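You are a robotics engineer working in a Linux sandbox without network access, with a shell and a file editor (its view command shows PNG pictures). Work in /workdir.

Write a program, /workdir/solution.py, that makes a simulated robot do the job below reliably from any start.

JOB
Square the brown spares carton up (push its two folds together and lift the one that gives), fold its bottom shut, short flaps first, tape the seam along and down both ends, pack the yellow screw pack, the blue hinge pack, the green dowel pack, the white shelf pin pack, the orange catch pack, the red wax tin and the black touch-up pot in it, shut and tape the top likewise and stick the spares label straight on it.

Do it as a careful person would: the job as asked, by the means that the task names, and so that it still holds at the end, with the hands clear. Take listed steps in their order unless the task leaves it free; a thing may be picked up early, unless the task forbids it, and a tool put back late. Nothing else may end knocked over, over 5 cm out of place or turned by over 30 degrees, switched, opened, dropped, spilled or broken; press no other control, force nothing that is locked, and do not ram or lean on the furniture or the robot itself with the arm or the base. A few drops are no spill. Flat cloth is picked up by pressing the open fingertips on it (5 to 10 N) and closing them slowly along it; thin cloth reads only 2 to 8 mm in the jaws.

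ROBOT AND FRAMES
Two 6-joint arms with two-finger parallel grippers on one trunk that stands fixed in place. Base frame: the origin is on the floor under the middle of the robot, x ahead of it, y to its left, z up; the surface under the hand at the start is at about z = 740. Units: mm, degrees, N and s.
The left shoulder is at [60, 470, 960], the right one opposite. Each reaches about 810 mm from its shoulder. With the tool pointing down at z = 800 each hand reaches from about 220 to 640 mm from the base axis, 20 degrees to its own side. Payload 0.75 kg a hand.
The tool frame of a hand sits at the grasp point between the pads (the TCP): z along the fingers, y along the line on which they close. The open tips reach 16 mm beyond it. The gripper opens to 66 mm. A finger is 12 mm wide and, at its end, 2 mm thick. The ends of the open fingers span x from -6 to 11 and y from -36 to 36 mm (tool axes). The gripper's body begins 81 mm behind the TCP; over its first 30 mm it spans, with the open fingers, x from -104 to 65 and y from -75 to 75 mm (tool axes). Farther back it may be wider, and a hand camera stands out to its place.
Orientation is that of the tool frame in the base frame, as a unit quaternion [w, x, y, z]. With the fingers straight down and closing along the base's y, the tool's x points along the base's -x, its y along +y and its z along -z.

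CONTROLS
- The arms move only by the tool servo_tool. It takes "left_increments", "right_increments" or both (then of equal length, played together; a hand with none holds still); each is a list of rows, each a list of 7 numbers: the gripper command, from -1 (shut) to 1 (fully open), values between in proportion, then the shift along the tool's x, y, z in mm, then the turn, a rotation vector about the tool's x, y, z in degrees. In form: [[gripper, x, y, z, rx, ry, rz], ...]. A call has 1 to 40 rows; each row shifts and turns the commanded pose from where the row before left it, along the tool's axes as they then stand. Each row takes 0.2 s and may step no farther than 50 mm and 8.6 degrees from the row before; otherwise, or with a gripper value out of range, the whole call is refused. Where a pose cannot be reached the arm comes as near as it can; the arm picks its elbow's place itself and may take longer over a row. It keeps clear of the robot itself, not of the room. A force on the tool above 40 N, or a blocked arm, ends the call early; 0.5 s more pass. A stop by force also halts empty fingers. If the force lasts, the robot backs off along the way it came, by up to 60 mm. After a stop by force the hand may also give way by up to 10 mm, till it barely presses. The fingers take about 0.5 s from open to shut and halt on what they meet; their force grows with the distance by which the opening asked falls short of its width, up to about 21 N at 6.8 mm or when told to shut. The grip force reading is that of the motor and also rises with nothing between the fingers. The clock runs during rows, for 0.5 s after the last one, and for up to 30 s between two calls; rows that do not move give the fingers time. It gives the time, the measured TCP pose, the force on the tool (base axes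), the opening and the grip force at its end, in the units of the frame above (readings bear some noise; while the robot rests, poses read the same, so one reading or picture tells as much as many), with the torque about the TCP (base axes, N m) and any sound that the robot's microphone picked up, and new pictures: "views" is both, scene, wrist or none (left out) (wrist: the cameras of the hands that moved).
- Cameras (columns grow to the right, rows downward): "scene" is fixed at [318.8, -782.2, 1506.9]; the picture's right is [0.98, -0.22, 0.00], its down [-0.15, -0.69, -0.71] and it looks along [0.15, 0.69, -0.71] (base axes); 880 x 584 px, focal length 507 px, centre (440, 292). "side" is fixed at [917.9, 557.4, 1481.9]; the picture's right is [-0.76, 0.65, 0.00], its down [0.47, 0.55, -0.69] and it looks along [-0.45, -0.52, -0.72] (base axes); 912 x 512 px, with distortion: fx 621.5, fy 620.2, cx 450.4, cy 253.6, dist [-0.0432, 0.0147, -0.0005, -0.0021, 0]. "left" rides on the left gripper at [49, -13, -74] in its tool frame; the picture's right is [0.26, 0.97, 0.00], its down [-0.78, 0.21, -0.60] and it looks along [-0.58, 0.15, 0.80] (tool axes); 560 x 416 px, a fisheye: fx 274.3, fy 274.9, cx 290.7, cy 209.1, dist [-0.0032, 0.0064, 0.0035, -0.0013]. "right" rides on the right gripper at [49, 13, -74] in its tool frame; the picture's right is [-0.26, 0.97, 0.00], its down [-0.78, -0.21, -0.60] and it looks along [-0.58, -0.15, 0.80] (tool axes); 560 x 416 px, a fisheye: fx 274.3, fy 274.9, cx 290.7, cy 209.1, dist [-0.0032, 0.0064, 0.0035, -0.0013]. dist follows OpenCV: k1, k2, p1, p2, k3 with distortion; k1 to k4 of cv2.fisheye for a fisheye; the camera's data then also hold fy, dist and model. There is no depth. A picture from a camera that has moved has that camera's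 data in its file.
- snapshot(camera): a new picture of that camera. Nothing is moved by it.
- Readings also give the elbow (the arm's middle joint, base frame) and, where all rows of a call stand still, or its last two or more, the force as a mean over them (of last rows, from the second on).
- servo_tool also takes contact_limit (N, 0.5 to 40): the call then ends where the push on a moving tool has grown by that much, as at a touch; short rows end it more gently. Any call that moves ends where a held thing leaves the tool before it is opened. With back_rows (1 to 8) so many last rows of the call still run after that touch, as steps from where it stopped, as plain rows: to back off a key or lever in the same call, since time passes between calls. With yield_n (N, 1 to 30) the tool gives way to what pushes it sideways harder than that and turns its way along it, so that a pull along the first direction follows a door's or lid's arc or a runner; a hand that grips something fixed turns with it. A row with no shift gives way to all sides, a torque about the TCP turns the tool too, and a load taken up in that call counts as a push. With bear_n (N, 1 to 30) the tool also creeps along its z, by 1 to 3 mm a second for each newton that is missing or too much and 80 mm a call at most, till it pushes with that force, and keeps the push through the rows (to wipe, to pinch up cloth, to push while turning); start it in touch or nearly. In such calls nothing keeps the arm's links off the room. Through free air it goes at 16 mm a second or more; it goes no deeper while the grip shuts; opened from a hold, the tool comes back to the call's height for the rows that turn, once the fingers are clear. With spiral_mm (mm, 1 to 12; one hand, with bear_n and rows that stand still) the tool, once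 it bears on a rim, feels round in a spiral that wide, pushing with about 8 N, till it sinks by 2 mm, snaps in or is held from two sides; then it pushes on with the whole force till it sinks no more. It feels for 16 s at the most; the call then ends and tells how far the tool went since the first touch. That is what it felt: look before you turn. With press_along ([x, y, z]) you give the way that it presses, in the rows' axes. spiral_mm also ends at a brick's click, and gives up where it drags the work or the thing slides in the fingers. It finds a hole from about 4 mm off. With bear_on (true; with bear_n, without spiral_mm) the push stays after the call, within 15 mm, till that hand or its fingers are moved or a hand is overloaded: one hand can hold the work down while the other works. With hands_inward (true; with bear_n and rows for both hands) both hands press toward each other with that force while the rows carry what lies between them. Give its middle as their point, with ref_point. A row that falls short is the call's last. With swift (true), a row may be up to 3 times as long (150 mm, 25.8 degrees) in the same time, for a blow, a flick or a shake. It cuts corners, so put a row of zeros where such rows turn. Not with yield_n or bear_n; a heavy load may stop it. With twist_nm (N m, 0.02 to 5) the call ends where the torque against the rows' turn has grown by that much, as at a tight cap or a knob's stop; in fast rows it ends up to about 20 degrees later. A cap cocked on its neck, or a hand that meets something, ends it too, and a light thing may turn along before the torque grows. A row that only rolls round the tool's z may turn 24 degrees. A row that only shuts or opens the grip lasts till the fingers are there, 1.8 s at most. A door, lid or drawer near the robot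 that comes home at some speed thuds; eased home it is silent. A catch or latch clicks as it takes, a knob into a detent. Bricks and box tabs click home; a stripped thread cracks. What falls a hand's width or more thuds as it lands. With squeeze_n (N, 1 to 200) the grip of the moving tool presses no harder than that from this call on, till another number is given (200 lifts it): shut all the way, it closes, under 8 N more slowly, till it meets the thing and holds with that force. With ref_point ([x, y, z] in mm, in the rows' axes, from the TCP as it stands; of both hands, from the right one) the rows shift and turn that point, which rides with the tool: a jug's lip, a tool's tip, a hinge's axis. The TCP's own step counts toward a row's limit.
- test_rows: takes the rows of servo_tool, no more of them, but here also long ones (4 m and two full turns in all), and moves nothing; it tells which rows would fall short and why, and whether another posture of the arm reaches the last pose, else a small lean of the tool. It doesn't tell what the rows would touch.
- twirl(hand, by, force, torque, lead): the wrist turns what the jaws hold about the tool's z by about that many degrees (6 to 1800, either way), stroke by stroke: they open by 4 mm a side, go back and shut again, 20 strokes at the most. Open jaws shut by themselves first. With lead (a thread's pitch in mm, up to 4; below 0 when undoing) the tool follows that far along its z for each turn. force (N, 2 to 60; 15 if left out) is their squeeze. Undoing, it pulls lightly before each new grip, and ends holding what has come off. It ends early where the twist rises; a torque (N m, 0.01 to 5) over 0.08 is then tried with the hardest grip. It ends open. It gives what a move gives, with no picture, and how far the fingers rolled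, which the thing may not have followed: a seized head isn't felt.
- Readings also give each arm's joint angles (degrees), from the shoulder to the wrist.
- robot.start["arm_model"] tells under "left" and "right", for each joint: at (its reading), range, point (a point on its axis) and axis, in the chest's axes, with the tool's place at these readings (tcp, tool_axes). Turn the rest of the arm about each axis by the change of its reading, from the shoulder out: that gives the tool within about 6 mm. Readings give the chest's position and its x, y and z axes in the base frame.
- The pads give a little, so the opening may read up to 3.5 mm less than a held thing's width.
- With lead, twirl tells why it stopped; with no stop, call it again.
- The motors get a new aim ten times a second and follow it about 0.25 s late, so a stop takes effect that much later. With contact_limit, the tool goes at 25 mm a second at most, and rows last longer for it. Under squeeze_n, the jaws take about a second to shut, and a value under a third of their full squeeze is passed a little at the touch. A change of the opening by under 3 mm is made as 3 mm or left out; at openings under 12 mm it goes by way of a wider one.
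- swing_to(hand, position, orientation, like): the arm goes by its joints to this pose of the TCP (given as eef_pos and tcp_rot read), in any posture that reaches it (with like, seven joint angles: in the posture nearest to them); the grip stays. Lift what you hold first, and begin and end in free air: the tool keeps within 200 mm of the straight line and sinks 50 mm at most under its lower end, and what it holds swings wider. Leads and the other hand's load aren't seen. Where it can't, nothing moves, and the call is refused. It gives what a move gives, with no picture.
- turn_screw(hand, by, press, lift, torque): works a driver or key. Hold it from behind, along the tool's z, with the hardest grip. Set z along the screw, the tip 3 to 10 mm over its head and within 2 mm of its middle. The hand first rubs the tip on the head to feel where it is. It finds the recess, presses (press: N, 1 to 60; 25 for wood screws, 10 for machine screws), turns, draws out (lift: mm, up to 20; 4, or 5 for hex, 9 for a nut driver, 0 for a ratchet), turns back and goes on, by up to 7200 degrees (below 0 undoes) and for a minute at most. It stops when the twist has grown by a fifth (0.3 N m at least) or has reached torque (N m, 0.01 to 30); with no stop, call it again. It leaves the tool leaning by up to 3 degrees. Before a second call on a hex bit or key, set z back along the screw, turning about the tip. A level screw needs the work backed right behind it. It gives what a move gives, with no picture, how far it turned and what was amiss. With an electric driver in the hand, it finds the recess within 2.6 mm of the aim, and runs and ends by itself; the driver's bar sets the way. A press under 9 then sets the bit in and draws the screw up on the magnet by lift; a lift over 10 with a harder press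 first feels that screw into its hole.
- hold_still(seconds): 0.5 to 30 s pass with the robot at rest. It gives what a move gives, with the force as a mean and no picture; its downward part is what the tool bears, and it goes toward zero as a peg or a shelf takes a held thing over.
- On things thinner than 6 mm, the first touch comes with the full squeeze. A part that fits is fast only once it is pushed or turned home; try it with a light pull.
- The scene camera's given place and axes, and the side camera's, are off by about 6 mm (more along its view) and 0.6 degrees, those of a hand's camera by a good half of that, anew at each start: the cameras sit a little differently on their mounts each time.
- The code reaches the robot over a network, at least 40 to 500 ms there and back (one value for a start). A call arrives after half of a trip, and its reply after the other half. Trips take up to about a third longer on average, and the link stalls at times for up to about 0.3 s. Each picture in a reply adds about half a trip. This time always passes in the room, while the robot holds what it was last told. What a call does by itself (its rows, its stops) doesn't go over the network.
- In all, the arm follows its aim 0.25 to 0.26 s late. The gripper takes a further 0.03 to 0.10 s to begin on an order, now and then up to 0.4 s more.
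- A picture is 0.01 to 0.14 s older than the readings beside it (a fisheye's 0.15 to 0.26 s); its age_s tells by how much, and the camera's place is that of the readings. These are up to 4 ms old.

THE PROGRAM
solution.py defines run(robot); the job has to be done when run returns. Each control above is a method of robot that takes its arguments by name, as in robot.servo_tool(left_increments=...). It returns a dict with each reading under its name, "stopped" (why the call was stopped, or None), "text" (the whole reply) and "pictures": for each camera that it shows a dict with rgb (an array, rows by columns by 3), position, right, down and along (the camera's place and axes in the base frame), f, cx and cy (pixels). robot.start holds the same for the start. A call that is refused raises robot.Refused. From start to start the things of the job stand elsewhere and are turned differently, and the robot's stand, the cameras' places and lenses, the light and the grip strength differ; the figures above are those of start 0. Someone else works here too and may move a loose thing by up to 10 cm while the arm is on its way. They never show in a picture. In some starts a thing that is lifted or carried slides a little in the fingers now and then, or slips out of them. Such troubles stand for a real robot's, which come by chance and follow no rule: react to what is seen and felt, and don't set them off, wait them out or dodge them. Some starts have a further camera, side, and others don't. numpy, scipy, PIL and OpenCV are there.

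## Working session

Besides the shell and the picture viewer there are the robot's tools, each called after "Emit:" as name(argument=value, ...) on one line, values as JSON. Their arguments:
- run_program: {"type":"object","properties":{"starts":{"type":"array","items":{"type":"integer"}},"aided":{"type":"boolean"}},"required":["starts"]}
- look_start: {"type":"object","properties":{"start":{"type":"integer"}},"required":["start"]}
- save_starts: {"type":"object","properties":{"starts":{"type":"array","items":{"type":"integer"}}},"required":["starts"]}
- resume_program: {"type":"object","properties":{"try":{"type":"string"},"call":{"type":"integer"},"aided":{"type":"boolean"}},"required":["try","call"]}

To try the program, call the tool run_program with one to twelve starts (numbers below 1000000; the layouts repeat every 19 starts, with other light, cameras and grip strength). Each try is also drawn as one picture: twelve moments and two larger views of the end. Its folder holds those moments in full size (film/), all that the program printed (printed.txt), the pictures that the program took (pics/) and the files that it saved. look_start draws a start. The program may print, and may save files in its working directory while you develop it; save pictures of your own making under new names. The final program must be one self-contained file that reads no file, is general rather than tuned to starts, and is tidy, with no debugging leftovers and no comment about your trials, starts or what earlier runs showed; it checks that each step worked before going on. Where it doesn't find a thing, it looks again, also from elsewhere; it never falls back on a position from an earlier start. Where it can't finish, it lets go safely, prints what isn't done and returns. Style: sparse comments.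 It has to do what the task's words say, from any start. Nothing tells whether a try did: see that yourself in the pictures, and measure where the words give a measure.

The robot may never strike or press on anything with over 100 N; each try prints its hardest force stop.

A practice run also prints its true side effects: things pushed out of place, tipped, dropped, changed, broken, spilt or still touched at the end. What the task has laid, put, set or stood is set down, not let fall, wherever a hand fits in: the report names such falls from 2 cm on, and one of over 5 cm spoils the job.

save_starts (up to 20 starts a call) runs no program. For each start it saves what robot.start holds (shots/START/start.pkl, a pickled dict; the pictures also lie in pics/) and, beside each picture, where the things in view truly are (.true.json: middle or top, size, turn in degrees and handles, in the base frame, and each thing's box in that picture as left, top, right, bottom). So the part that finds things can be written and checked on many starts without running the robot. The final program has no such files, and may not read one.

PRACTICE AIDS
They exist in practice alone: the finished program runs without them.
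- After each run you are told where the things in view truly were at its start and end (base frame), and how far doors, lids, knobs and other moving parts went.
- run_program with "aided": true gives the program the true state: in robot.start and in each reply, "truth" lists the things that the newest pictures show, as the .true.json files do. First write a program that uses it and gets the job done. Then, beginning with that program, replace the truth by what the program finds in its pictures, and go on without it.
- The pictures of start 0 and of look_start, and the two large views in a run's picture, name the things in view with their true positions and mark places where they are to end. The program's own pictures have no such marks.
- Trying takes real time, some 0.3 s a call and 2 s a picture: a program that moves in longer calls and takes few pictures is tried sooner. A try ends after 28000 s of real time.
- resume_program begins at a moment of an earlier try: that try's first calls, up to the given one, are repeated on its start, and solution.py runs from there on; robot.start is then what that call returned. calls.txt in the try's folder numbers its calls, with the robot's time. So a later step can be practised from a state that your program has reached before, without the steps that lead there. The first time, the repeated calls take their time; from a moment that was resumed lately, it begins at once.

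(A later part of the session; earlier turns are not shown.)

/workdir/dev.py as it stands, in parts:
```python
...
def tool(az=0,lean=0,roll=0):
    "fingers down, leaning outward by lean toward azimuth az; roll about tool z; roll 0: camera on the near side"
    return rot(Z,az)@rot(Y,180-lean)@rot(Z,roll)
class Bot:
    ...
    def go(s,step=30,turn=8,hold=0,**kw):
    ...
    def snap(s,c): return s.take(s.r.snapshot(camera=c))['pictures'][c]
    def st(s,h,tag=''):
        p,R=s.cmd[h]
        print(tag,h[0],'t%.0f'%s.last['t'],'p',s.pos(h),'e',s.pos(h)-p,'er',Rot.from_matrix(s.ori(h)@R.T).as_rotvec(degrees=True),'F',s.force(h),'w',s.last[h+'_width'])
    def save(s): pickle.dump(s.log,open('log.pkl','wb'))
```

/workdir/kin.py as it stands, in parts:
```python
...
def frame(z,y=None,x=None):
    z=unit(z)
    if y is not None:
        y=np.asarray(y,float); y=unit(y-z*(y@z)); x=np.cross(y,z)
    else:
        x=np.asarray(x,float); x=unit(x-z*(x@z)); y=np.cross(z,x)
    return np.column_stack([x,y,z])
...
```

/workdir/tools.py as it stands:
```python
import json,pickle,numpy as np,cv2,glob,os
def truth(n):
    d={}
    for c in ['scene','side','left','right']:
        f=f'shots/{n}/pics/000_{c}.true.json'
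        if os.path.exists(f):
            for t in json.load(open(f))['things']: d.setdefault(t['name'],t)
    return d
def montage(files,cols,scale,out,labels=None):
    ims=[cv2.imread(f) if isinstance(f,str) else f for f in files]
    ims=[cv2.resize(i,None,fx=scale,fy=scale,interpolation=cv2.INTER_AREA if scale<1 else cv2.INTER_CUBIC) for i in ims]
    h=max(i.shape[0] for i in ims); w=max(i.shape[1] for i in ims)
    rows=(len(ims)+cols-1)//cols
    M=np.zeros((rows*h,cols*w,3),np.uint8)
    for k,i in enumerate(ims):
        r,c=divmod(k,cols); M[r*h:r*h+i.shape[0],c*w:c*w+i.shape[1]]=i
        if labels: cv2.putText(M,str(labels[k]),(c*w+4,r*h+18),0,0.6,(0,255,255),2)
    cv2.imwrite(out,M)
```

Emit:
run_program(starts=[0], aided=true)

```text
start 0: the program ran to its end; ended at 40 s after 17 calls; force stops 0; side effects: none; picture: runs/004_start0/film.png
truly, at the start (base frame, mm): brown spares carton middle [405.0, 20.0, 742.0], turned -95.0 degrees; yellow screw pack middle [386.0, 237.0, 766.0], turned -67.0 degrees; brown spares carton inside top [361.0, 23.0, 828.0], turned -95.0 degrees; blue hinge pack middle [354.0, 331.0, 762.0], turned -74.0 degrees; green dowel pack middle [462.0, 262.0, 769.0], turned -76.0 degrees; white shelf pin pack middle [430.0, 357.0, 764.0], turned -65.0 degrees; orange catch pack middle [538.0, 287.0, 763.0], turned -69.0 degrees; red wax tin middle [511.0, 384.0, 761.0], turned -71.0 degrees; black touch-up pot middle [612.0, 317.0, 769.0], turned -71.0 degrees; spares label middle [436.0, -502.0, 824.0], turned -90.0 degrees; brown spares carton back bottom flap middle [297.0, -141.0, 752.0], turned to 0.0 degrees (shut 90.0, open 0.0); brown spares carton back wall middle [390.0, -150.0, 752.0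], turned to 178.0 degrees (shut 90.0, open 0.0); brown spares carton front bottom flap middle [312.0, 28.0, 742.0], turned to 0.0 degrees (shut 90.0, open 0.0); brown spares carton right bottom flap middle [297.0, -177.0, 745.0], turned to -0.0 degrees (shut 90.0, open 0.0); brown spares carton left bottom flap middle [319.0, 62.0, 749.0], turned to 0.0 degrees (shut 90.0, open 0.0); brown spares carton right wall middle [387.0, -185.0, 745.0], turned to 2.0 degrees (shut 90.0, open 0.0)
truly, at the end (base frame, mm): brown spares carton middle [405.0, 20.0, 742.0], turned -95.0 degrees; yellow screw pack middle [386.0, 237.0, 766.0], turned -67.0 degrees; brown spares carton inside top [361.0, 23.0, 828.0], turned -95.0 degrees; blue hinge pack middle [354.0, 331.0, 762.0], turned -74.0 degrees; green dowel pack middle [462.0, 262.0, 769.0], turned -76.0 degrees; white shelf pin pack middle [430.0, 357.0, 764.0], turned -65.0 degrees; orange catch pack middle [538.0, 287.0, 763.0], turned -69.0 degrees; red wax tin middle [511.0, 384.0, 761.0], turned -71.0 degrees; black touch-up pot middle [612.0, 317.0, 769.0], turned -71.0 degrees; spares label middle [436.0, -502.0, 824.0], turned -90.0 degrees; spares board middle [484.0, 322.0, 744.0], turned -71.0 degrees; brown spares carton back top flap middle [484.0, -158.0, 752.0], turned to 0.0 degrees (shut 90.0, open 0.0); red carton tape gun middle [438.0, -363.0, 778.0], turned 2.0 degrees; brown spares carton back wall middle [390.0, -150.0, 752.0], turned to 178.0 degrees (shut 90.0, open 0.0); brown spares carton right wall middle [387.0, -185.0, 745.0], turned to 2.0 degrees (shut 90.0, open 0.0); brown spares carton left wall middle [408.0, 55.0, 749.0], turned to 2.0 degrees (shut 90.0, open 0.0)
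truly, parts that move: brown spares carton back bottom flap turns from 90 (shut) to 0 (open) degrees: 0 at the start, 0 to 0 on the way, 0 at the end; brown spares carton back wall turns from 90 (shut) to 0 (open) degrees: 178 at the start, 178 to 178 on the way, 178 at the end; brown spares carton front bottom flap turns from 90 (shut) to 0 (open) degrees: 0 at the start, 0 to 0 on the way, 0 at the end; brown spares carton right bottom flap turns from 90 (shut) to 0 (open) degrees: -0 at the start, -0 to -0 on the way, -0 at the end; brown spares carton left bottom flap turns from 90 (shut) to 0 (open) degrees: 0 at the start, 0 to 0 on the way, 0 at the end; brown spares carton right wall turns from 90 (shut) to 0 (open) degrees: 2 at the start, 2 to 2 on the way, 2 at the end; brown spares carton back top flap turns from 90 (shut) to 0 (open) degrees: 0 at the start, 0 to 0 on the way, 0 at the end; brown spares carton right top flap turns from 90 (shut) to 0 (open) degrees: -0 at the start, -0 to -0 on the way, -0 at the end
 r t3 p [ 351.  -378.8  995.5] e [ 1.   1.2 -4.5] er [0.7 0.5 0.1] F [7.9 3.  1.6] w 65.9
small r t4 p [ 350.7 -378.9  995.4] e [-0.3  1.1 -4.6] er [0.7 0.6 0.2] F [ 4.7  3.1 -1.3] w 65.9
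small r t6 p [ 350.3 -379.4  995.6] e [-1.7  0.6 -4.4] er [0.7 0.7 0.2] F [ 2.   1.2 -0.7] w 65.9
small r t7 p [ 350.3 -379.4  995.7] e [-2.7  0.6 -4.3] er [0.7 0.7 0.2] F [-3.   0.2 -4. ] w 65.9
small r t8 p [ 350.4 -379.4  995.9] e [-3.6  0.6 -4.1] er [0.7 0.7 0.2] F [-3.7  0.2 -3.4] w 65.9
small r t9 p [ 350.8 -379.2  996.8] e [-4.2  0.8 -3.2] er [0.7 0.6 0.2] F [-7.1 -1.6 -4.2] w 65.9
small r t10 p [ 351.4 -379.1  997.9] e [-4.6  0.9 -2.1] er [0.7 0.6 0.2] F [-7.4 -2.4 -3.9] w 65.9
margin 23.9617659182167
 r t12 p [ 444.8 -336.1  947.7] e [-4.1  0.9 -1.5] er [0.5 0.2 0.2] F [-10.8  -2.4  -1.9] w 65.9
margin 10.579016667059534
 r t15 p [ 551.8 -369.   859.5] e [-3.6  3.5 -0.8] er [ 0.7  0.4 -0.1] F [-19.4  -2.6  -0.5] w 65.9
margin 56.96975400521434
 r t18 p [ 474.3 -366.8  860.6] e [ 0.   1.2 -4.1] er [ 0.6  0.9 -0.1] F [ 9.   1.4 -2.8] w 65.9
margin 50.51122717454968
 r t21 p [ 494.9 -439.3  897.7] e [-5.1  6.3 -2. ] er [ 1.2  0.7 -0.2] F [-10.    1.   -0.8] w 65.9
margin 35.95274616117068
 r t26 p [ 536.9 -309.9  897.7] e [-3.6 -0.3 -2. ] er [0.8 0.6 0.2] F [-12.3  -5.7  -0.7] w 65.9
margin 31.34695612773737
 r t30 p [ 309.5 -475.8  915.1] e [ 1.6  4.7 -0.2] er [ 1.3  0.1 -0. ] F [6.1 1.2 0.7] w 65.9
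margin 59.671144865768824
 r t33 p [ 384.2 -407.9  913.4] e [-4.5  0.2 -1.9] er [ 0.8  0.4 -0. ] F [-6.6 -4.3 -0.7] w 65.9
margin 30.299585698775687
 r t39 p [ 605.8 -234.4 1031.4] e [-2.2 -3.5 -2.1] er [ 0.7  0.7 -0.7] F [-16.5  -7.   -5.8] w 65.9
{'name': 'spares label', 'centre': [436.0, -502.0, 824.0], 'size': [76.0, 114.0, 0.0], 'yaw': -90.0, 'tilt': 0, 'foot_top_z': [823.0, 825.0]}
{'name': 'red carton tape gun', 'centre': [438.0, -363.0, 778.0], 'size': [307.0, 125.0, 58.0], 'yaw': 2.0, 'tilt': 0, 'foot_top_z': [749.0, 807.0], 'handles': [[345.0, -384.0, 778.0]]}
{'name': 'label feeder', 'centre': [462.0, -502.0, 786.0], 'size': [120.0, 118.0, 75.0], 'yaw': -90.0, 'tilt': 0, 'foot_top_z': [749.0, 824.0]}
{'name': 'tape gun board', 'centre': [440.0, -432.0, 744.0], 'size': [270.0, 330.0, 9.0], 'yaw': -90.0, 'tilt': 0, 'foot_top_z': [740.0, 749.0]}
```

```bash
cd /workdir; ls runs/004_start0/pics/*.png; python3 -c "
from tools import *
f=sorted(glob.glob('runs/004_start0/pics/*right.png'))[1:]
montage(f[:4],2,1.4,'v/a.png'); montage(f[4:],2,1.2,'v/b.png')"
```

```text
runs/004_start0/pics/000_left.png
runs/004_start0/pics/000_right.png
runs/004_start0/pics/000_scene.png
runs/004_start0/pics/000_side.png
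runs/004_start0/pics/009_right.png
runs/004_start0/pics/011_scene.png
runs/004_start0/pics/012_right.png
runs/004_start0/pics/013_right.png
runs/004_start0/pics/015_right.png
runs/004_start0/pics/016_right.png
runs/004_start0/pics/018_right.png
runs/004_start0/pics/019_right.png
runs/004_start0/pics/022_right.png
```

View /workdir/v/a.png

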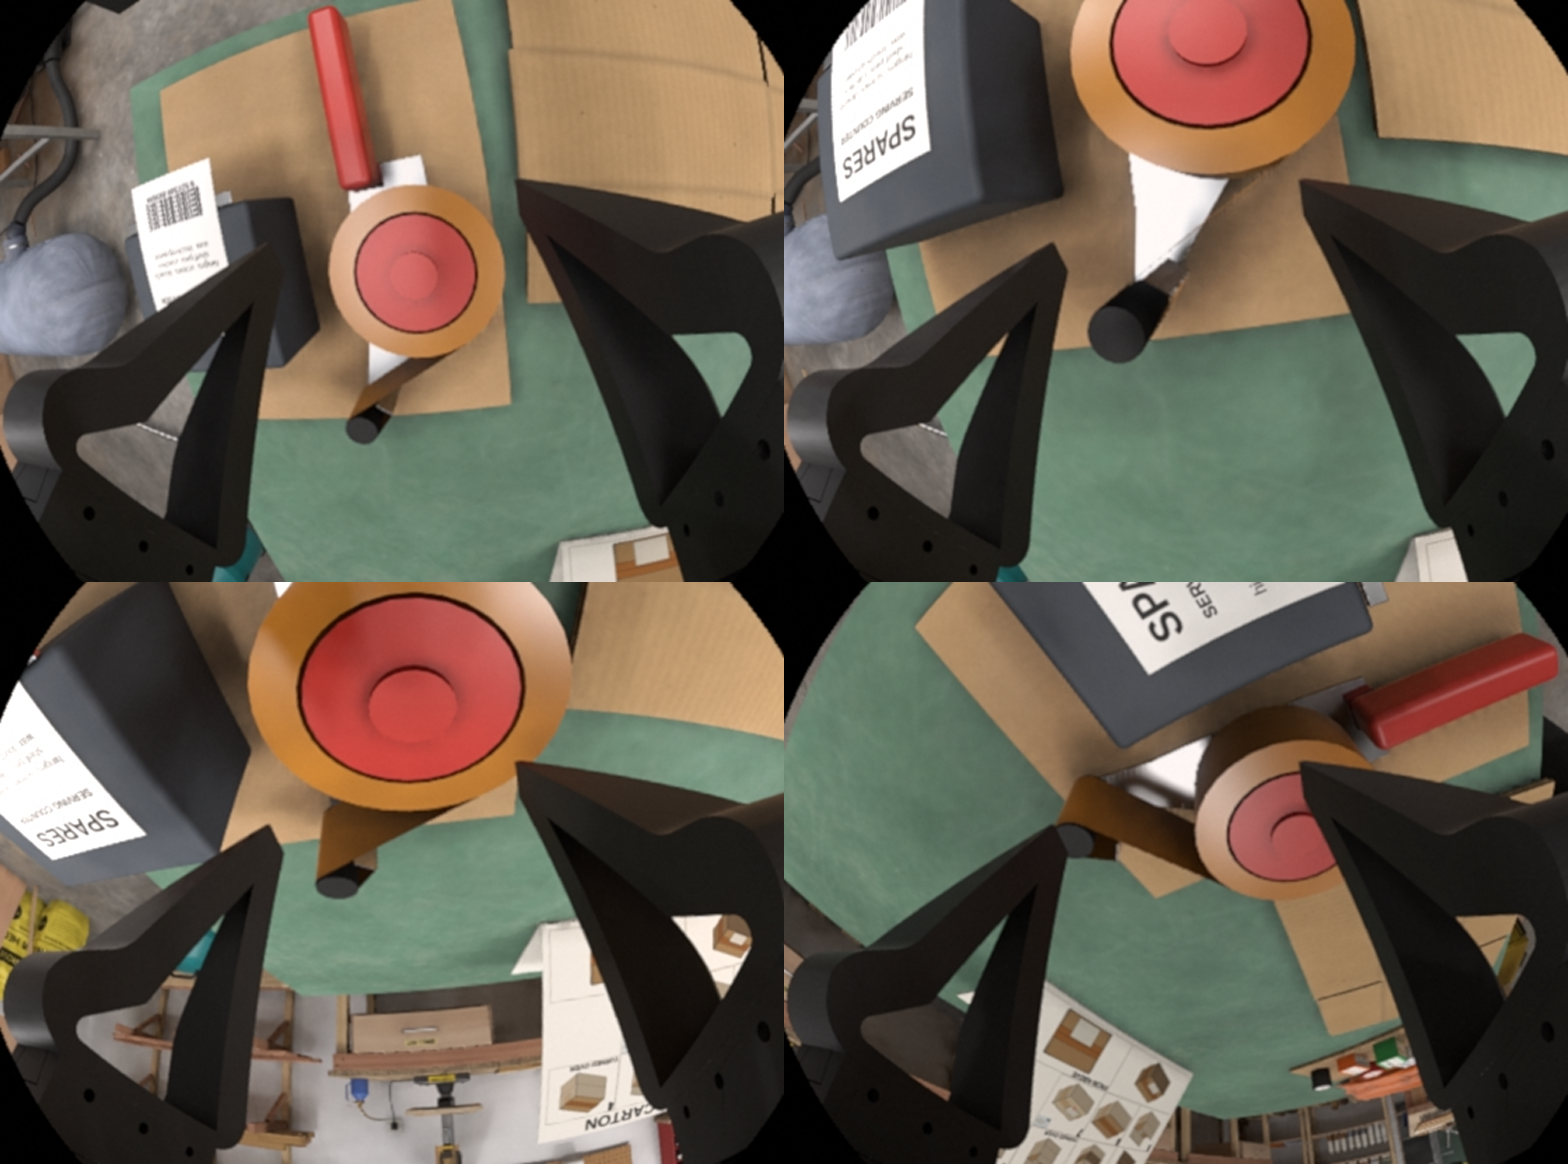

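View /workdir/v/b.png

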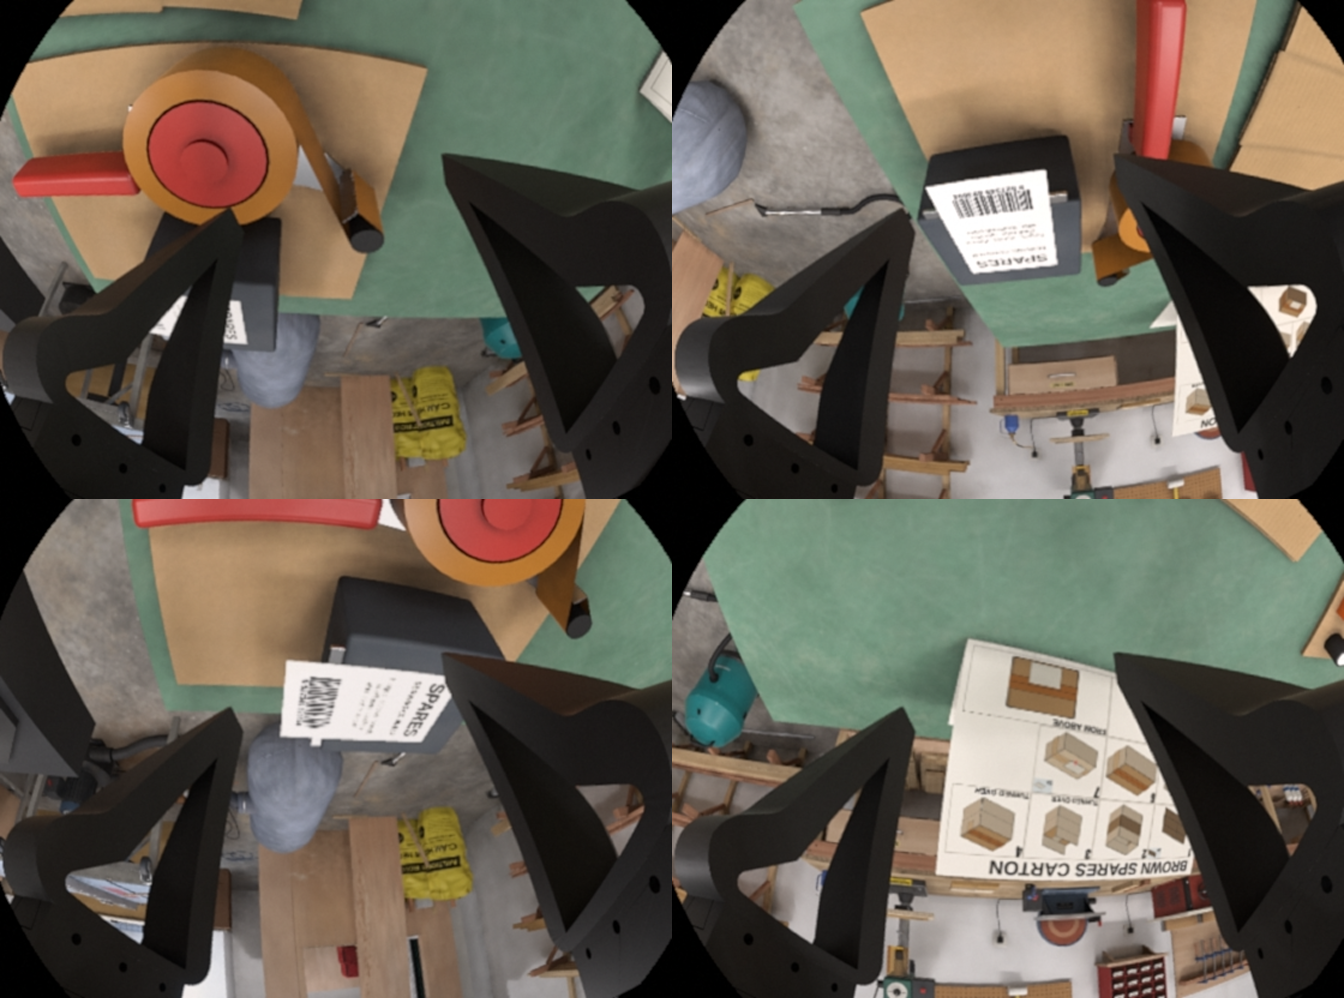

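```bash
cd /workdir; python3 -c "
from tools import *
g=lambda n:cv2.imread(f'runs/004_start0/pics/{n:03d}_right.png')
def gam(i): return (255*(i/255.)**0.6).astype(np.uint8)
ims=[g(12)[140:270,200:330],g(16)[100:230,220:350],g(15)[110:240,180:310],cv2.resize(cv2.imread('shots/1/pics/000_scene.png')[410:475,205:270],(130,130),interpolation=cv2.INTER_CUBIC),cv2.resize(cv2.imread('shots/0/pics/000_side.png')[110:175,238:303],(130,130),interpolation=cv2.INTER_CUBIC),cv2.resize(cv2.imread('shots/0/pics/000_scene.png')[380:445,497:562],(130,130),interpolation=cv2.INTER_CUBIC)]
montage([gam(i) for i in ims],3,3.4,'v/a.png')"
```

```text
(no output)
```

View /workdir/v/a.png

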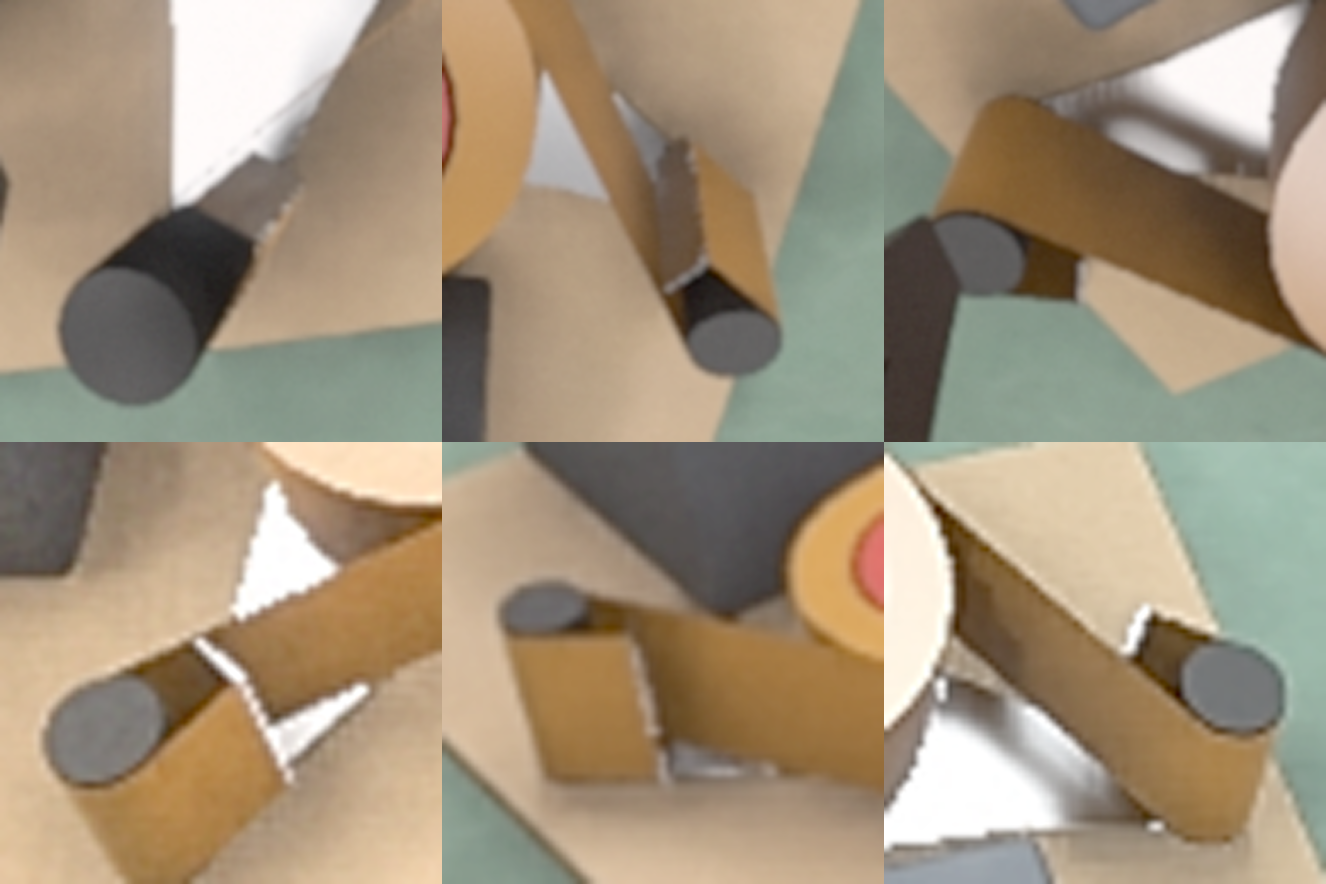

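```bash
cd /workdir; cat > cam.py <<'E'
import numpy as np,cv2,json
from kin import *
class Cam:
    def __init__(s,d):
        s.p=np.array(d['position'],float); s.R=Rot.from_matrix(np.column_stack([d['right'],d['down'],d['along']])).as_matrix()
        s.f=np.array([d['f'],d.get('fy',d['f'])]); s.c=np.array([d['cx'],d['cy']]); s.model=d.get('model'); s.k=np.array(d.get('dist',[0]*5),float); s.rgb=d.get('rgb')
    def proj(s,P):
        P=np.asarray(P,float); v=(P-s.p)@s.R; k=s.k
        if s.model=='fisheye':
            r=np.hypot(v[...,0],v[...,1])+1e-9; t=np.arctan2(r,v[...,2]); t2=t*t
            u=v[...,:2]*(t*(1+t2*(k[0]+t2*(k[1]+t2*(k[2]+t2*k[3]))))/r)[...,None]
        else:
            u=v[...,:2]/np.maximum(v[...,2:],1e-3); x,y=u[...,0],u[...,1]; r2=np.minimum(x*x+y*y,3); g=1+r2*(k[0]+r2*(k[1]+r2*k[4]))
            u=np.stack([x*g+2*k[2]*x*y+k[3]*(r2+2*x*x),y*g+k[2]*(r2+2*y*y)+2*k[3]*x*y],-1)
        return u*s.f+s.c
    def ray(s,uv):
        u=(np.asarray(uv,float)-s.c)/s.f; k=s.k
        if s.model=='fisheye':
            d=np.linalg.norm(u,axis=-1)+1e-9; t=d.copy()
            for _ in range(6):
                t2=t*t; t=d/(1+t2*(k[0]+t2*(k[1]+t2*(k[2]+t2*k[3]))))
            v=np.concatenate([u*(np.sin(t)/d)[...,None],np.cos(t)[...,None]],-1)
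        else:
            w=u.copy()
            for _ in range(6):
                x,y=w[...,0],w[...,1]; r2=x*x+y*y; g=1+r2*(k[0]+r2*(k[1]+r2*k[4]))
                w=(u-np.stack([2*k[2]*x*y+k[3]*(r2+2*x*x),k[2]*(r2+2*y*y)+2*k[3]*x*y],-1))/g[...,None]
            v=np.concatenate([w,np.ones_like(w[...,:1])],-1); v/=np.linalg.norm(v,axis=-1,keepdims=True)
        return v@s.R.T
    def at(s,uv,z):
        r=s.ray(uv); return s.p+r*((z-s.p[2])/r[...,2])[...,None]
    def top(s,z,x0,x1,y0,y1,res=1.):
        "top view: x up, y left"
        xs=np.arange(x1,x0,-res); ys=np.arange(y1,y0,-res); G=np.stack([*np.meshgrid(xs,ys,indexing='ij'),np.full((len(xs),len(ys)),z)],-1)
        u=s.proj(G).astype(np.float32); return cv2.remap(s.rgb,u[...,0],u[...,1],cv2.INTER_CUBIC)
def load(f):
    d=json.load(open(f.replace('.png','.json'))); d['rgb']=cv2.imread(f)[...,::-1].copy(); return Cam(d)
def grid(im,x1,y1,res,step=50):
    im=im[...,::-1].copy(); h,w=im.shape[:2]
    for x in range(int(x1//step*step),int(x1-h*res),-step):
        r=int((x1-x)/res); cv2.line(im,(0,r),(w,r),(255,255,0),1); cv2.putText(im,str(x),(2,r-2),0,0.4,(255,255,255))
    for y in range(int(y1//step*step),int(y1-w*res),-step):
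        c=int((y1-y)/res); cv2.line(im,(c,0),(c,h),(255,255,0),1); cv2.putText(im,str(y),(c+2,12),0,0.4,(255,255,255))
    return im
E
python3 -c "
from tools import *
from cam import *
a=load('runs/004_start0/pics/009_right.png'); b=load('shots/0/pics/000_scene.png');c=load('shots/0/pics/000_side.png')
montage([grid(k.top(z,260,620,-470,-280,0.5),620,-280,0.5) for k,z in[(a,806),(a,793),(b,806),(c,806)]],4,1,'v/a.png')
import glob
for n in range(19):
  for f in glob.glob(f'shots/{n}/pics/*true.json'):
    pass
"
```

```text
(no output)
```

View /workdir/v/a.png

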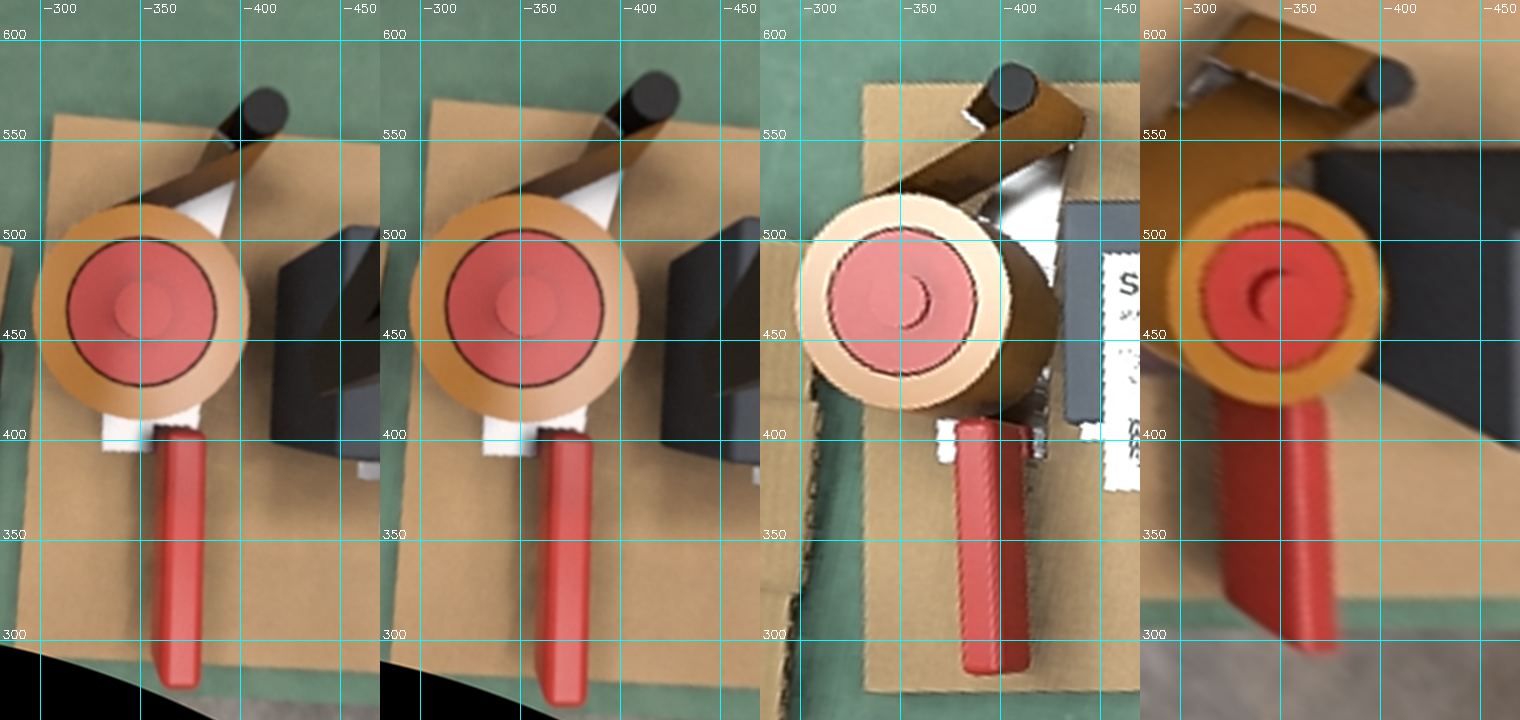

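```bash
cd /workdir; python3 -c "
from tools import *
from cam import *
ims=[]
for n in range(19):
    best=None
    for c in ['scene','side']:
        k=load(f'shots/{n}/pics/000_{c}.png'); im=k.top(745,150,950,-700,650,3.3)
        sc=((im.max(2)>70).mean())+0.3*abs(k.R[2,2])
        if best is None or sc>best[0]: best=(sc,im)
    ims.append(grid(best[1],950,650,3.3,200))
montage(ims,4,1,'v/a.png',list(range(19)))
"
```

```text
(no output)
```

View /workdir/v/a.png

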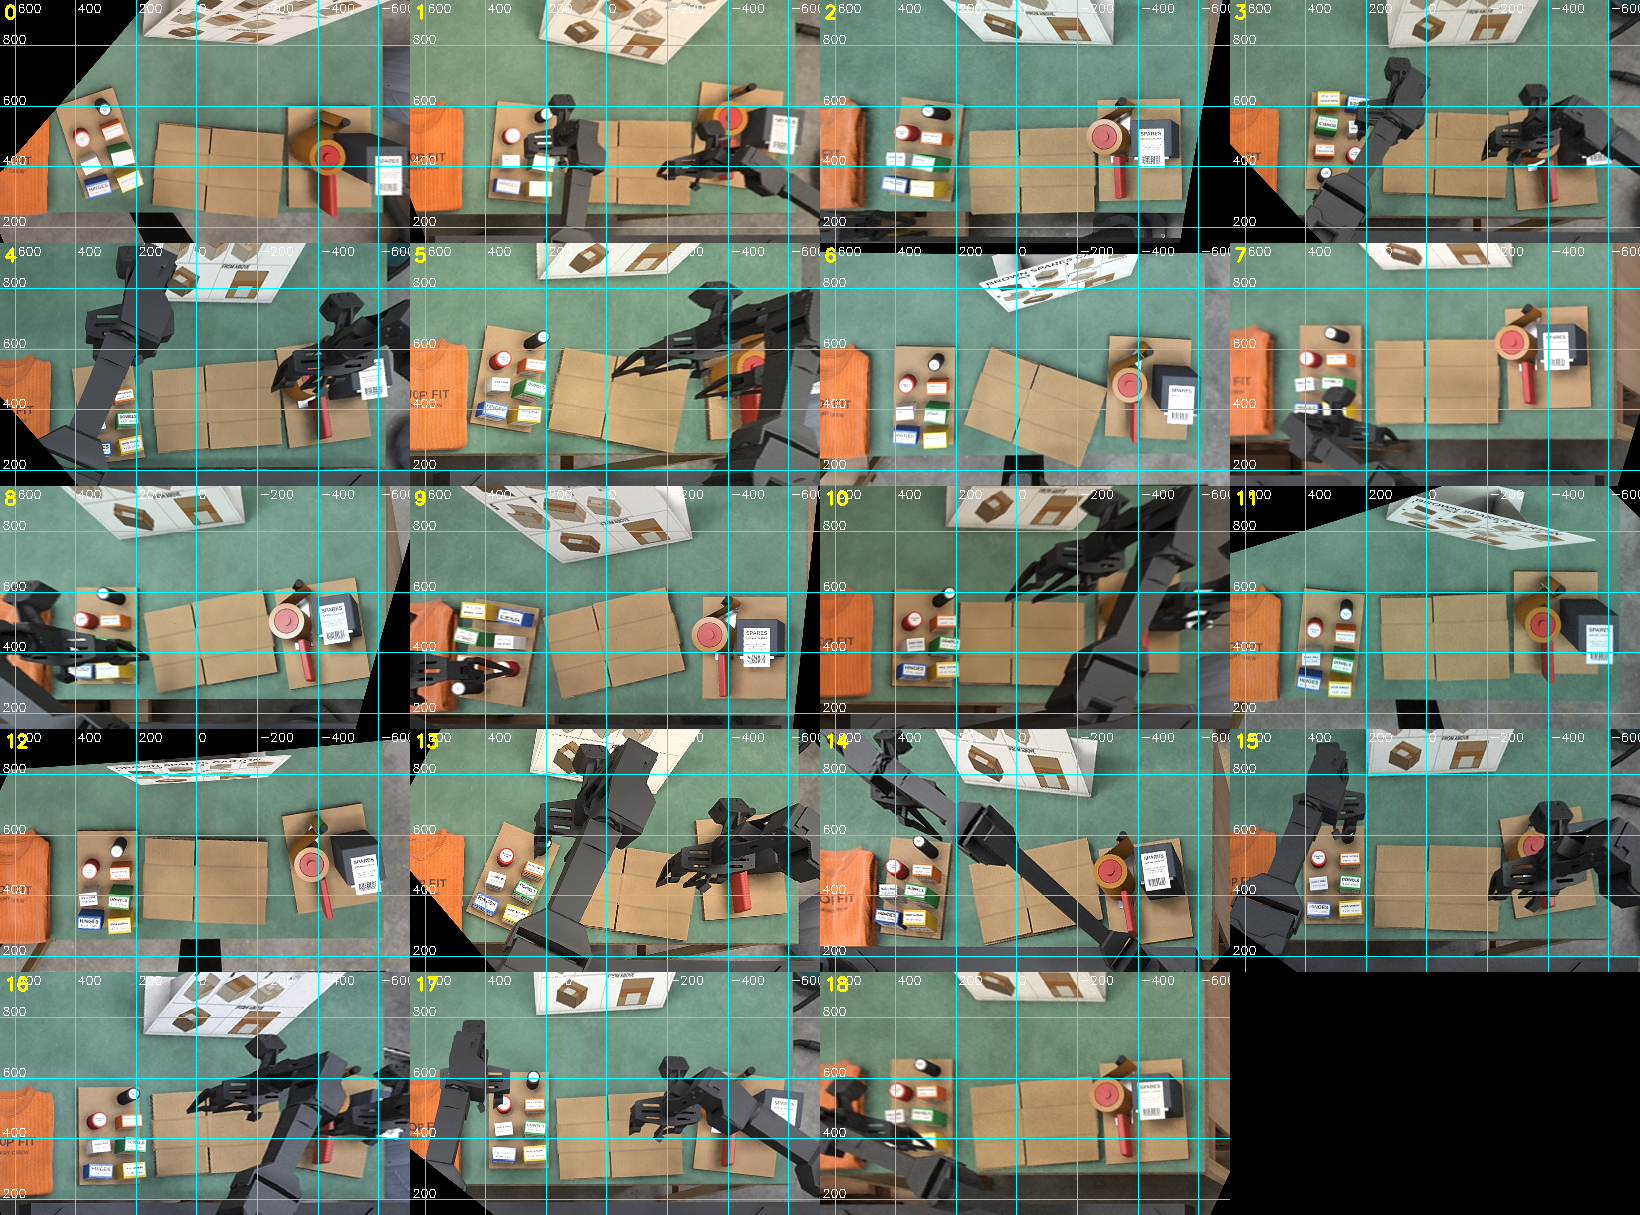

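```bash
cd /workdir; cat > solution.py <<'E'
import sys; sys.path.insert(0,'/workdir')
from dev import *
def run(robot):
    b=Bot(robot); h='right'
    c=robot.start['pictures']['scene']; al=c['along']; ri=c['right']; dn=c['down']
    p=c['position']+al*450+ri*120
    b.go(right=[([400,-400,1100],tool(0,30)),(p,frame(ri,y=-dn),-1)],hold=4); b.st(h); b.snap('scene'); b.snap('right')
    b.go(right=(p,frame(ri,y=-dn),1),hold=4); b.st(h); b.snap('scene')
    b.go(right=(p,frame(ri,x=dn),-1),hold=4); b.st(h); b.snap('scene')
    b.go(right=(p,frame(ri,y=dn),0),hold=4); b.st(h); b.snap('scene')
    b.save()
E
```

```text
(no output)
```

Emit:
run_program(starts=[0])

```text
start 0: the program ran to its end; ended at 19 s after 9 calls; force stops 0; side effects: none; picture: runs/005_start0/film.png
truly, at the start (base frame, mm): brown spares carton middle [405.0, 20.0, 742.0], turned -95.0 degrees; yellow screw pack middle [386.0, 237.0, 766.0], turned -67.0 degrees; brown spares carton inside top [361.0, 23.0, 828.0], turned -95.0 degrees; blue hinge pack middle [354.0, 331.0, 762.0], turned -74.0 degrees; green dowel pack middle [462.0, 262.0, 769.0], turned -76.0 degrees; white shelf pin pack middle [430.0, 357.0, 764.0], turned -65.0 degrees; orange catch pack middle [538.0, 287.0, 763.0], turned -69.0 degrees; red wax tin middle [511.0, 384.0, 761.0], turned -71.0 degrees; black touch-up pot middle [612.0, 317.0, 769.0], turned -71.0 degrees; spares label middle [436.0, -502.0, 824.0], turned -90.0 degrees; brown spares carton back bottom flap middle [297.0, -141.0, 752.0], turned to 0.0 degrees (shut 90.0, open 0.0); brown spares carton back wall middle [390.0, -150.0, 752.0], turned to 178.0 degrees (shut 90.0, open 0.0); brown spares carton front bottom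 flap middle [312.0, 28.0, 742.0], turned to 0.0 degrees (shut 90.0, open 0.0); brown spares carton right bottom flap middle [297.0, -177.0, 745.0], turned to -0.0 degrees (shut 90.0, open 0.0); brown spares carton left bottom flap middle [319.0, 62.0, 749.0], turned to 0.0 degrees (shut 90.0, open 0.0); brown spares carton right wall middle [387.0, -185.0, 745.0], turned to 2.0 degrees (shut 90.0, open 0.0)
truly, at the end (base frame, mm): brown spares carton middle [405.0, 20.0, 742.0], turned -95.0 degrees; yellow screw pack middle [386.0, 237.0, 766.0], turned -67.0 degrees; brown spares carton inside top [361.0, 23.0, 828.0], turned -95.0 degrees; blue hinge pack middle [354.0, 331.0, 762.0], turned -74.0 degrees; green dowel pack middle [462.0, 262.0, 769.0], turned -76.0 degrees; white shelf pin pack middle [430.0, 357.0, 764.0], turned -65.0 degrees; orange catch pack middle [538.0, 287.0, 763.0], turned -69.0 degrees; red wax tin middle [511.0, 384.0, 761.0], turned -71.0 degrees; black touch-up pot middle [612.0, 317.0, 769.0], turned -71.0 degrees; spares label middle [436.0, -502.0, 824.0], turned -90.0 degrees; spares board middle [484.0, 322.0, 744.0], turned -71.0 degrees; brown spares carton left wall middle [408.0, 55.0, 749.0], turned to 2.0 degrees (shut 90.0, open 0.0); brown spares carton left bottom flap middle [319.0, 62.0, 749.0], turned to 0.0 degrees (shut 90.0, open 0.0); label feeder middle [462.0, -502.0, 786.0], turned -90.0 degrees; brown spares carton left top flap middle [498.0, 47.0, 749.0], turned to 0.0 degrees (shut 90.0, open 0.0); brown spares carton front bottom flap middle [312.0, 28.0, 742.0], turned to 0.0 degrees (shut 90.0, open 0.0)
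truly, parts that move: brown spares carton back bottom flap turns from 90 (shut) to 0 (open) degrees: 0 at the start, 0 to 0 on the way, 0 at the end; brown spares carton back wall turns from 90 (shut) to 0 (open) degrees: 178 at the start, 178 to 178 on the way, 178 at the end; brown spares carton front bottom flap turns from 90 (shut) to 0 (open) degrees: 0 at the start, 0 to 0 on the way, 0 at the end; brown spares carton right bottom flap turns from 90 (shut) to 0 (open) degrees: -0 at the start, -0 to -0 on the way, -0 at the end; brown spares carton left bottom flap turns from 90 (shut) to 0 (open) degrees: 0 at the start, 0 to 0 on the way, 0 at the end; brown spares carton right wall turns from 90 (shut) to 0 (open) degrees: 2 at the start, 2 to 2 on the way, 2 at the end; brown spares carton left wall turns from 90 (shut) to 0 (open) degrees: 2 at the start, 2 to 2 on the way, 2 at the end; brown spares carton left top flap turns from 90 (shut) to 0 (open) degrees: 0 at the start, 0 to 0 on the way, 0 at the end
 r t6 p [ 499.8 -498.9 1184.9] e [-5.4 -0.1 -2.9] er [0.5 1.6 0.8] F [-2.  -0.4  1.2] w 0.0
 r t9 p [ 499.6 -501.5 1183.4] e [-5.6 -2.7 -4.4] er [1.  1.7 0.1] F [-3.2 -1.4 -1.3] w 65.9
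 r t14 p [ 500.9 -499.  1184.3] e [-4.3 -0.2 -3.5] er [0.9 1.3 0.7] F [-1.4  0.   0.5] w 0.0
 r t18 p [ 500.4 -501.1 1183.3] e [-4.8 -2.3 -4.5] er [0.7 1.6 0.1] F [-3.2 -2.3 -0.3] w 33.0
```

```bash
cd /workdir; d=$(ls -d runs/* | tail -1); python3 -c "
from tools import *
from cam import *
L=pickle.load(open('$d/log.pkl','rb'))
fs=sorted(glob.glob('$d/pics/*scene.png'))[1:]
ims=[]
for f,(r,c) in zip(fs,L[-4:]):
    k=load(f); p=np.array(r['right_eef_pos']); R=q2R(r['right_tcp_rot'])
    i=np.argmax(abs(R[:,:2].T@k.R[:,1])); res=0.4
    a=np.arange(140,-140,-res); z=np.arange(-260,40,res)
    G=p+a[:,None,None]*R[:,i]+z[None,:,None]*R[:,2]; u=k.proj(G).astype(np.float32)
    im=cv2.remap(k.rgb,u[...,0],u[...,1],cv2.INTER_CUBIC)[...,::-1]; im=(255*(im/255.)**0.55).astype(np.uint8).copy()
    for v in range(-250,40,50): cv2.line(im,(int((v+260)/res),0),(int((v+260)/res),999),(255,255,0)); cv2.putText(im,str(v),(int((v+260)/res),12),0,.45,(0,0,255))
    for v in range(-100,140,50): cv2.line(im,(0,int((140-v)/res)),(999,int((140-v)/res)),(255,255,0)); cv2.putText(im,'xy'[i]+str(v),(0,int((140-v)/res)),0,.45,(0,0,255))
    ims.append(im)
montage(ims,2,1,'v/a.png')
"
```

```text
(no output)
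```

View /workdir/v/a.png

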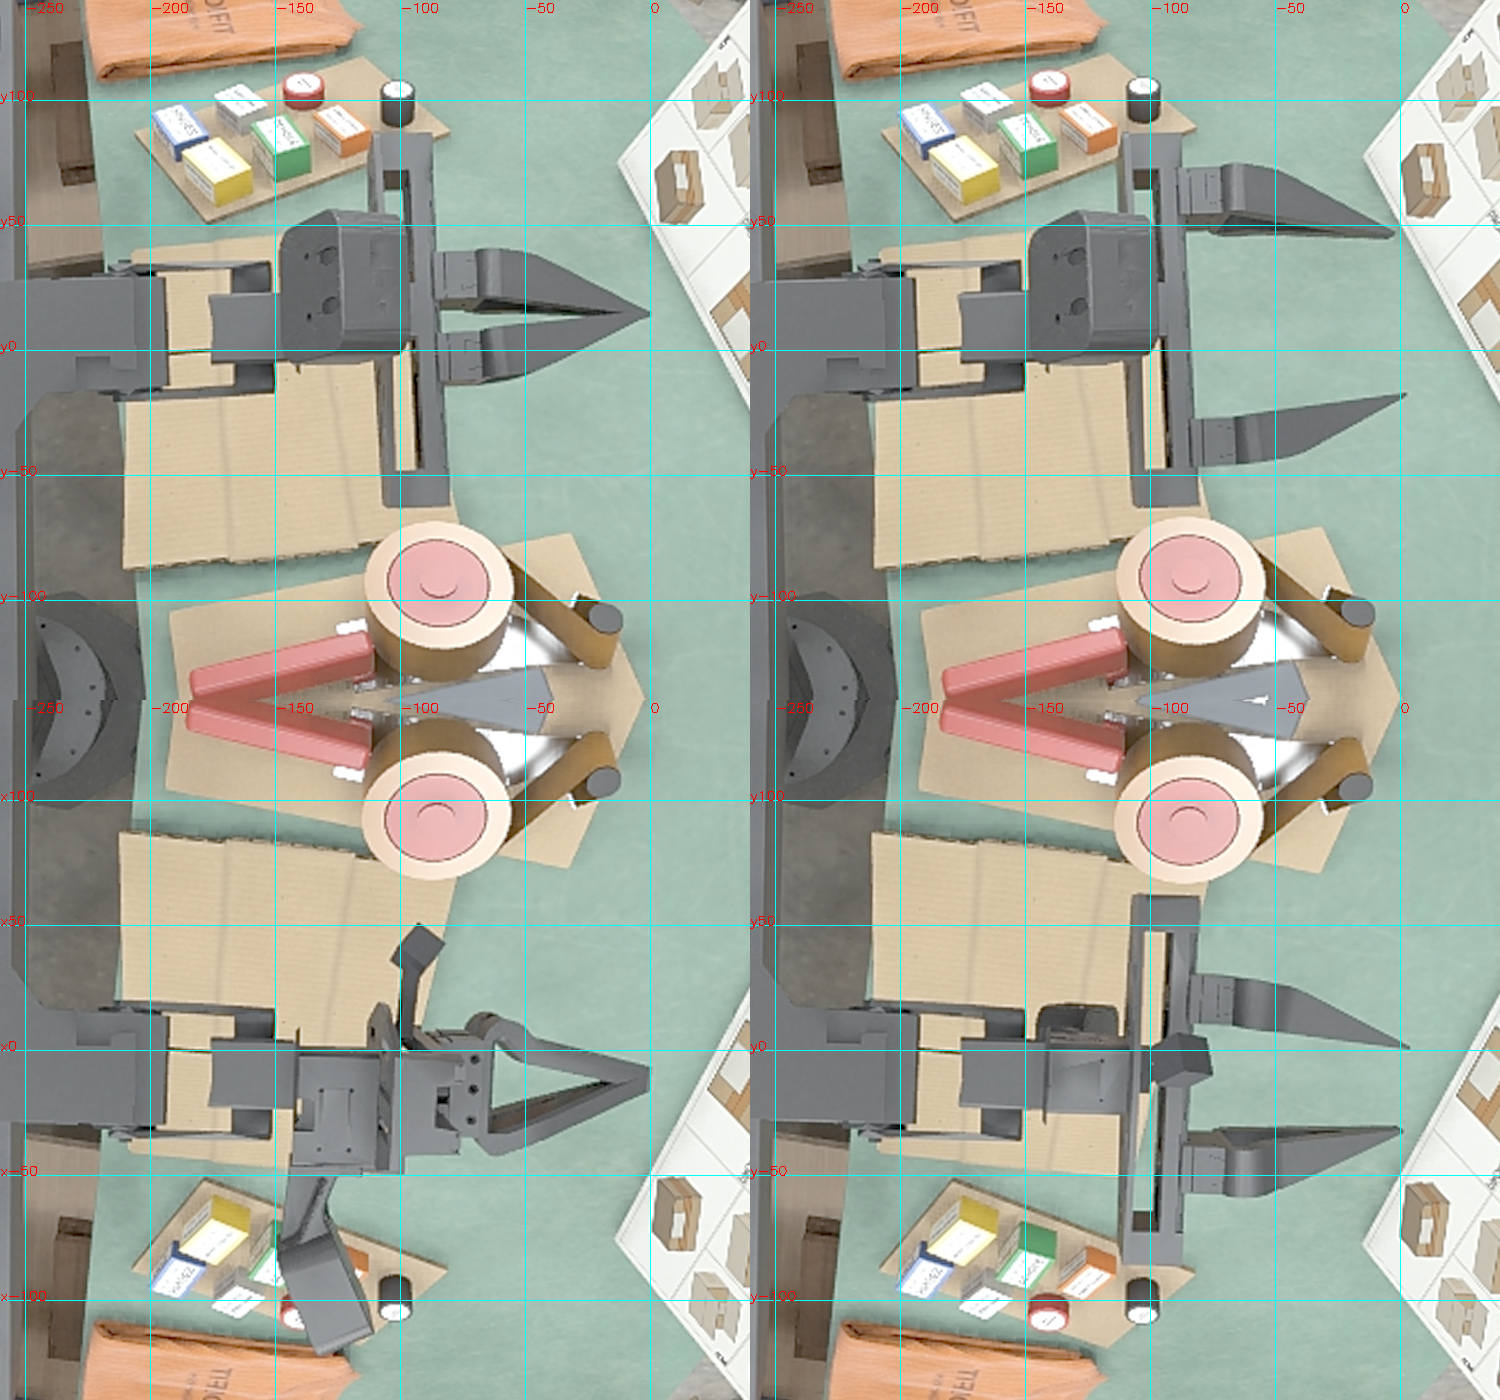

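```bash
cd /workdir; cat >> dev.py <<'E'
def tr(b,*names):
    T={t['name'].replace('brown spares carton ',''):t for t in b.last.get('truth',[])}
    out=[]
    for k,t in T.items():
        if any(n in k for n in names):
            out.append(f"{k}:{t['now']:.0f}" if 'now' in t else f"{k}:{t.get('centre',t.get('top'))} y{t.get('yaw')} t{t.get('tilt')}"+(f" h{t['handles']}" if 'handles' in t else ''))
    print('   ',' | '.join(out))
E
cat > show.py <<'E'
import sys
from tools import *
# show.py cam cols scale [crop x0 y0 x1 y1] [slice]
d=sorted(glob.glob('runs/*'))[-1] if 'RUN' not in os.environ else glob.glob('runs/'+os.environ['RUN']+'*')[0]
cam,cols,sc=sys.argv[1],int(sys.argv[2]),float(sys.argv[3])
fs=sorted(f for c in cam.split(',') for f in glob.glob(f'{d}/pics/*_{c}.png') if not os.path.basename(f).startswith('000'))
if len(sys.argv)>5: fs=eval('fs['+sys.argv[5]+']')
ims=[cv2.imread(f) for f in fs]
if len(sys.argv)>4 and sys.argv[4]!='-':
    x0,y0,x1,y1=map(int,sys.argv[4].split(',')); ims=[i[y0:y1,x0:x1] for i in ims]
ims=[(255*(i/255.)**0.8).astype(np.uint8) for i in ims]
montage(ims,cols,sc,os.environ.get('OUT','v/a.png'),[os.path.basename(f)[:-4] for f in fs]); print(d,len(fs))
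E
cat > solution.py <<'E'
import sys; sys.path.insert(0,'/workdir')
from dev import *
def run(robot):
    b=Bot(robot); h='right'
    R=tool(2,0)
    b.go(right=([380,-383,900],R,0.6),hold=2); b.st(h); b.snap('scene')
    b.go(right=([380,-383,820],R,0.6),hold=2,views='both'); b.st(h)
    b.go(right=([380,-383,774],R,0.6),step=10,hold=2,views='both'); b.st(h); tr(b,'gun')
    b.go(right=(None,None,-1),hold=5,views='both'); b.st(h); tr(b,'gun'); print(b.last['right_grip_force'])
    for z in (790,820,870,950):
        b.go(right=([380,-383,z],),step=8,hold=2,views='both'); b.st(h); tr(b,'gun')
    b.save()
E
```

```text
(no output)
```

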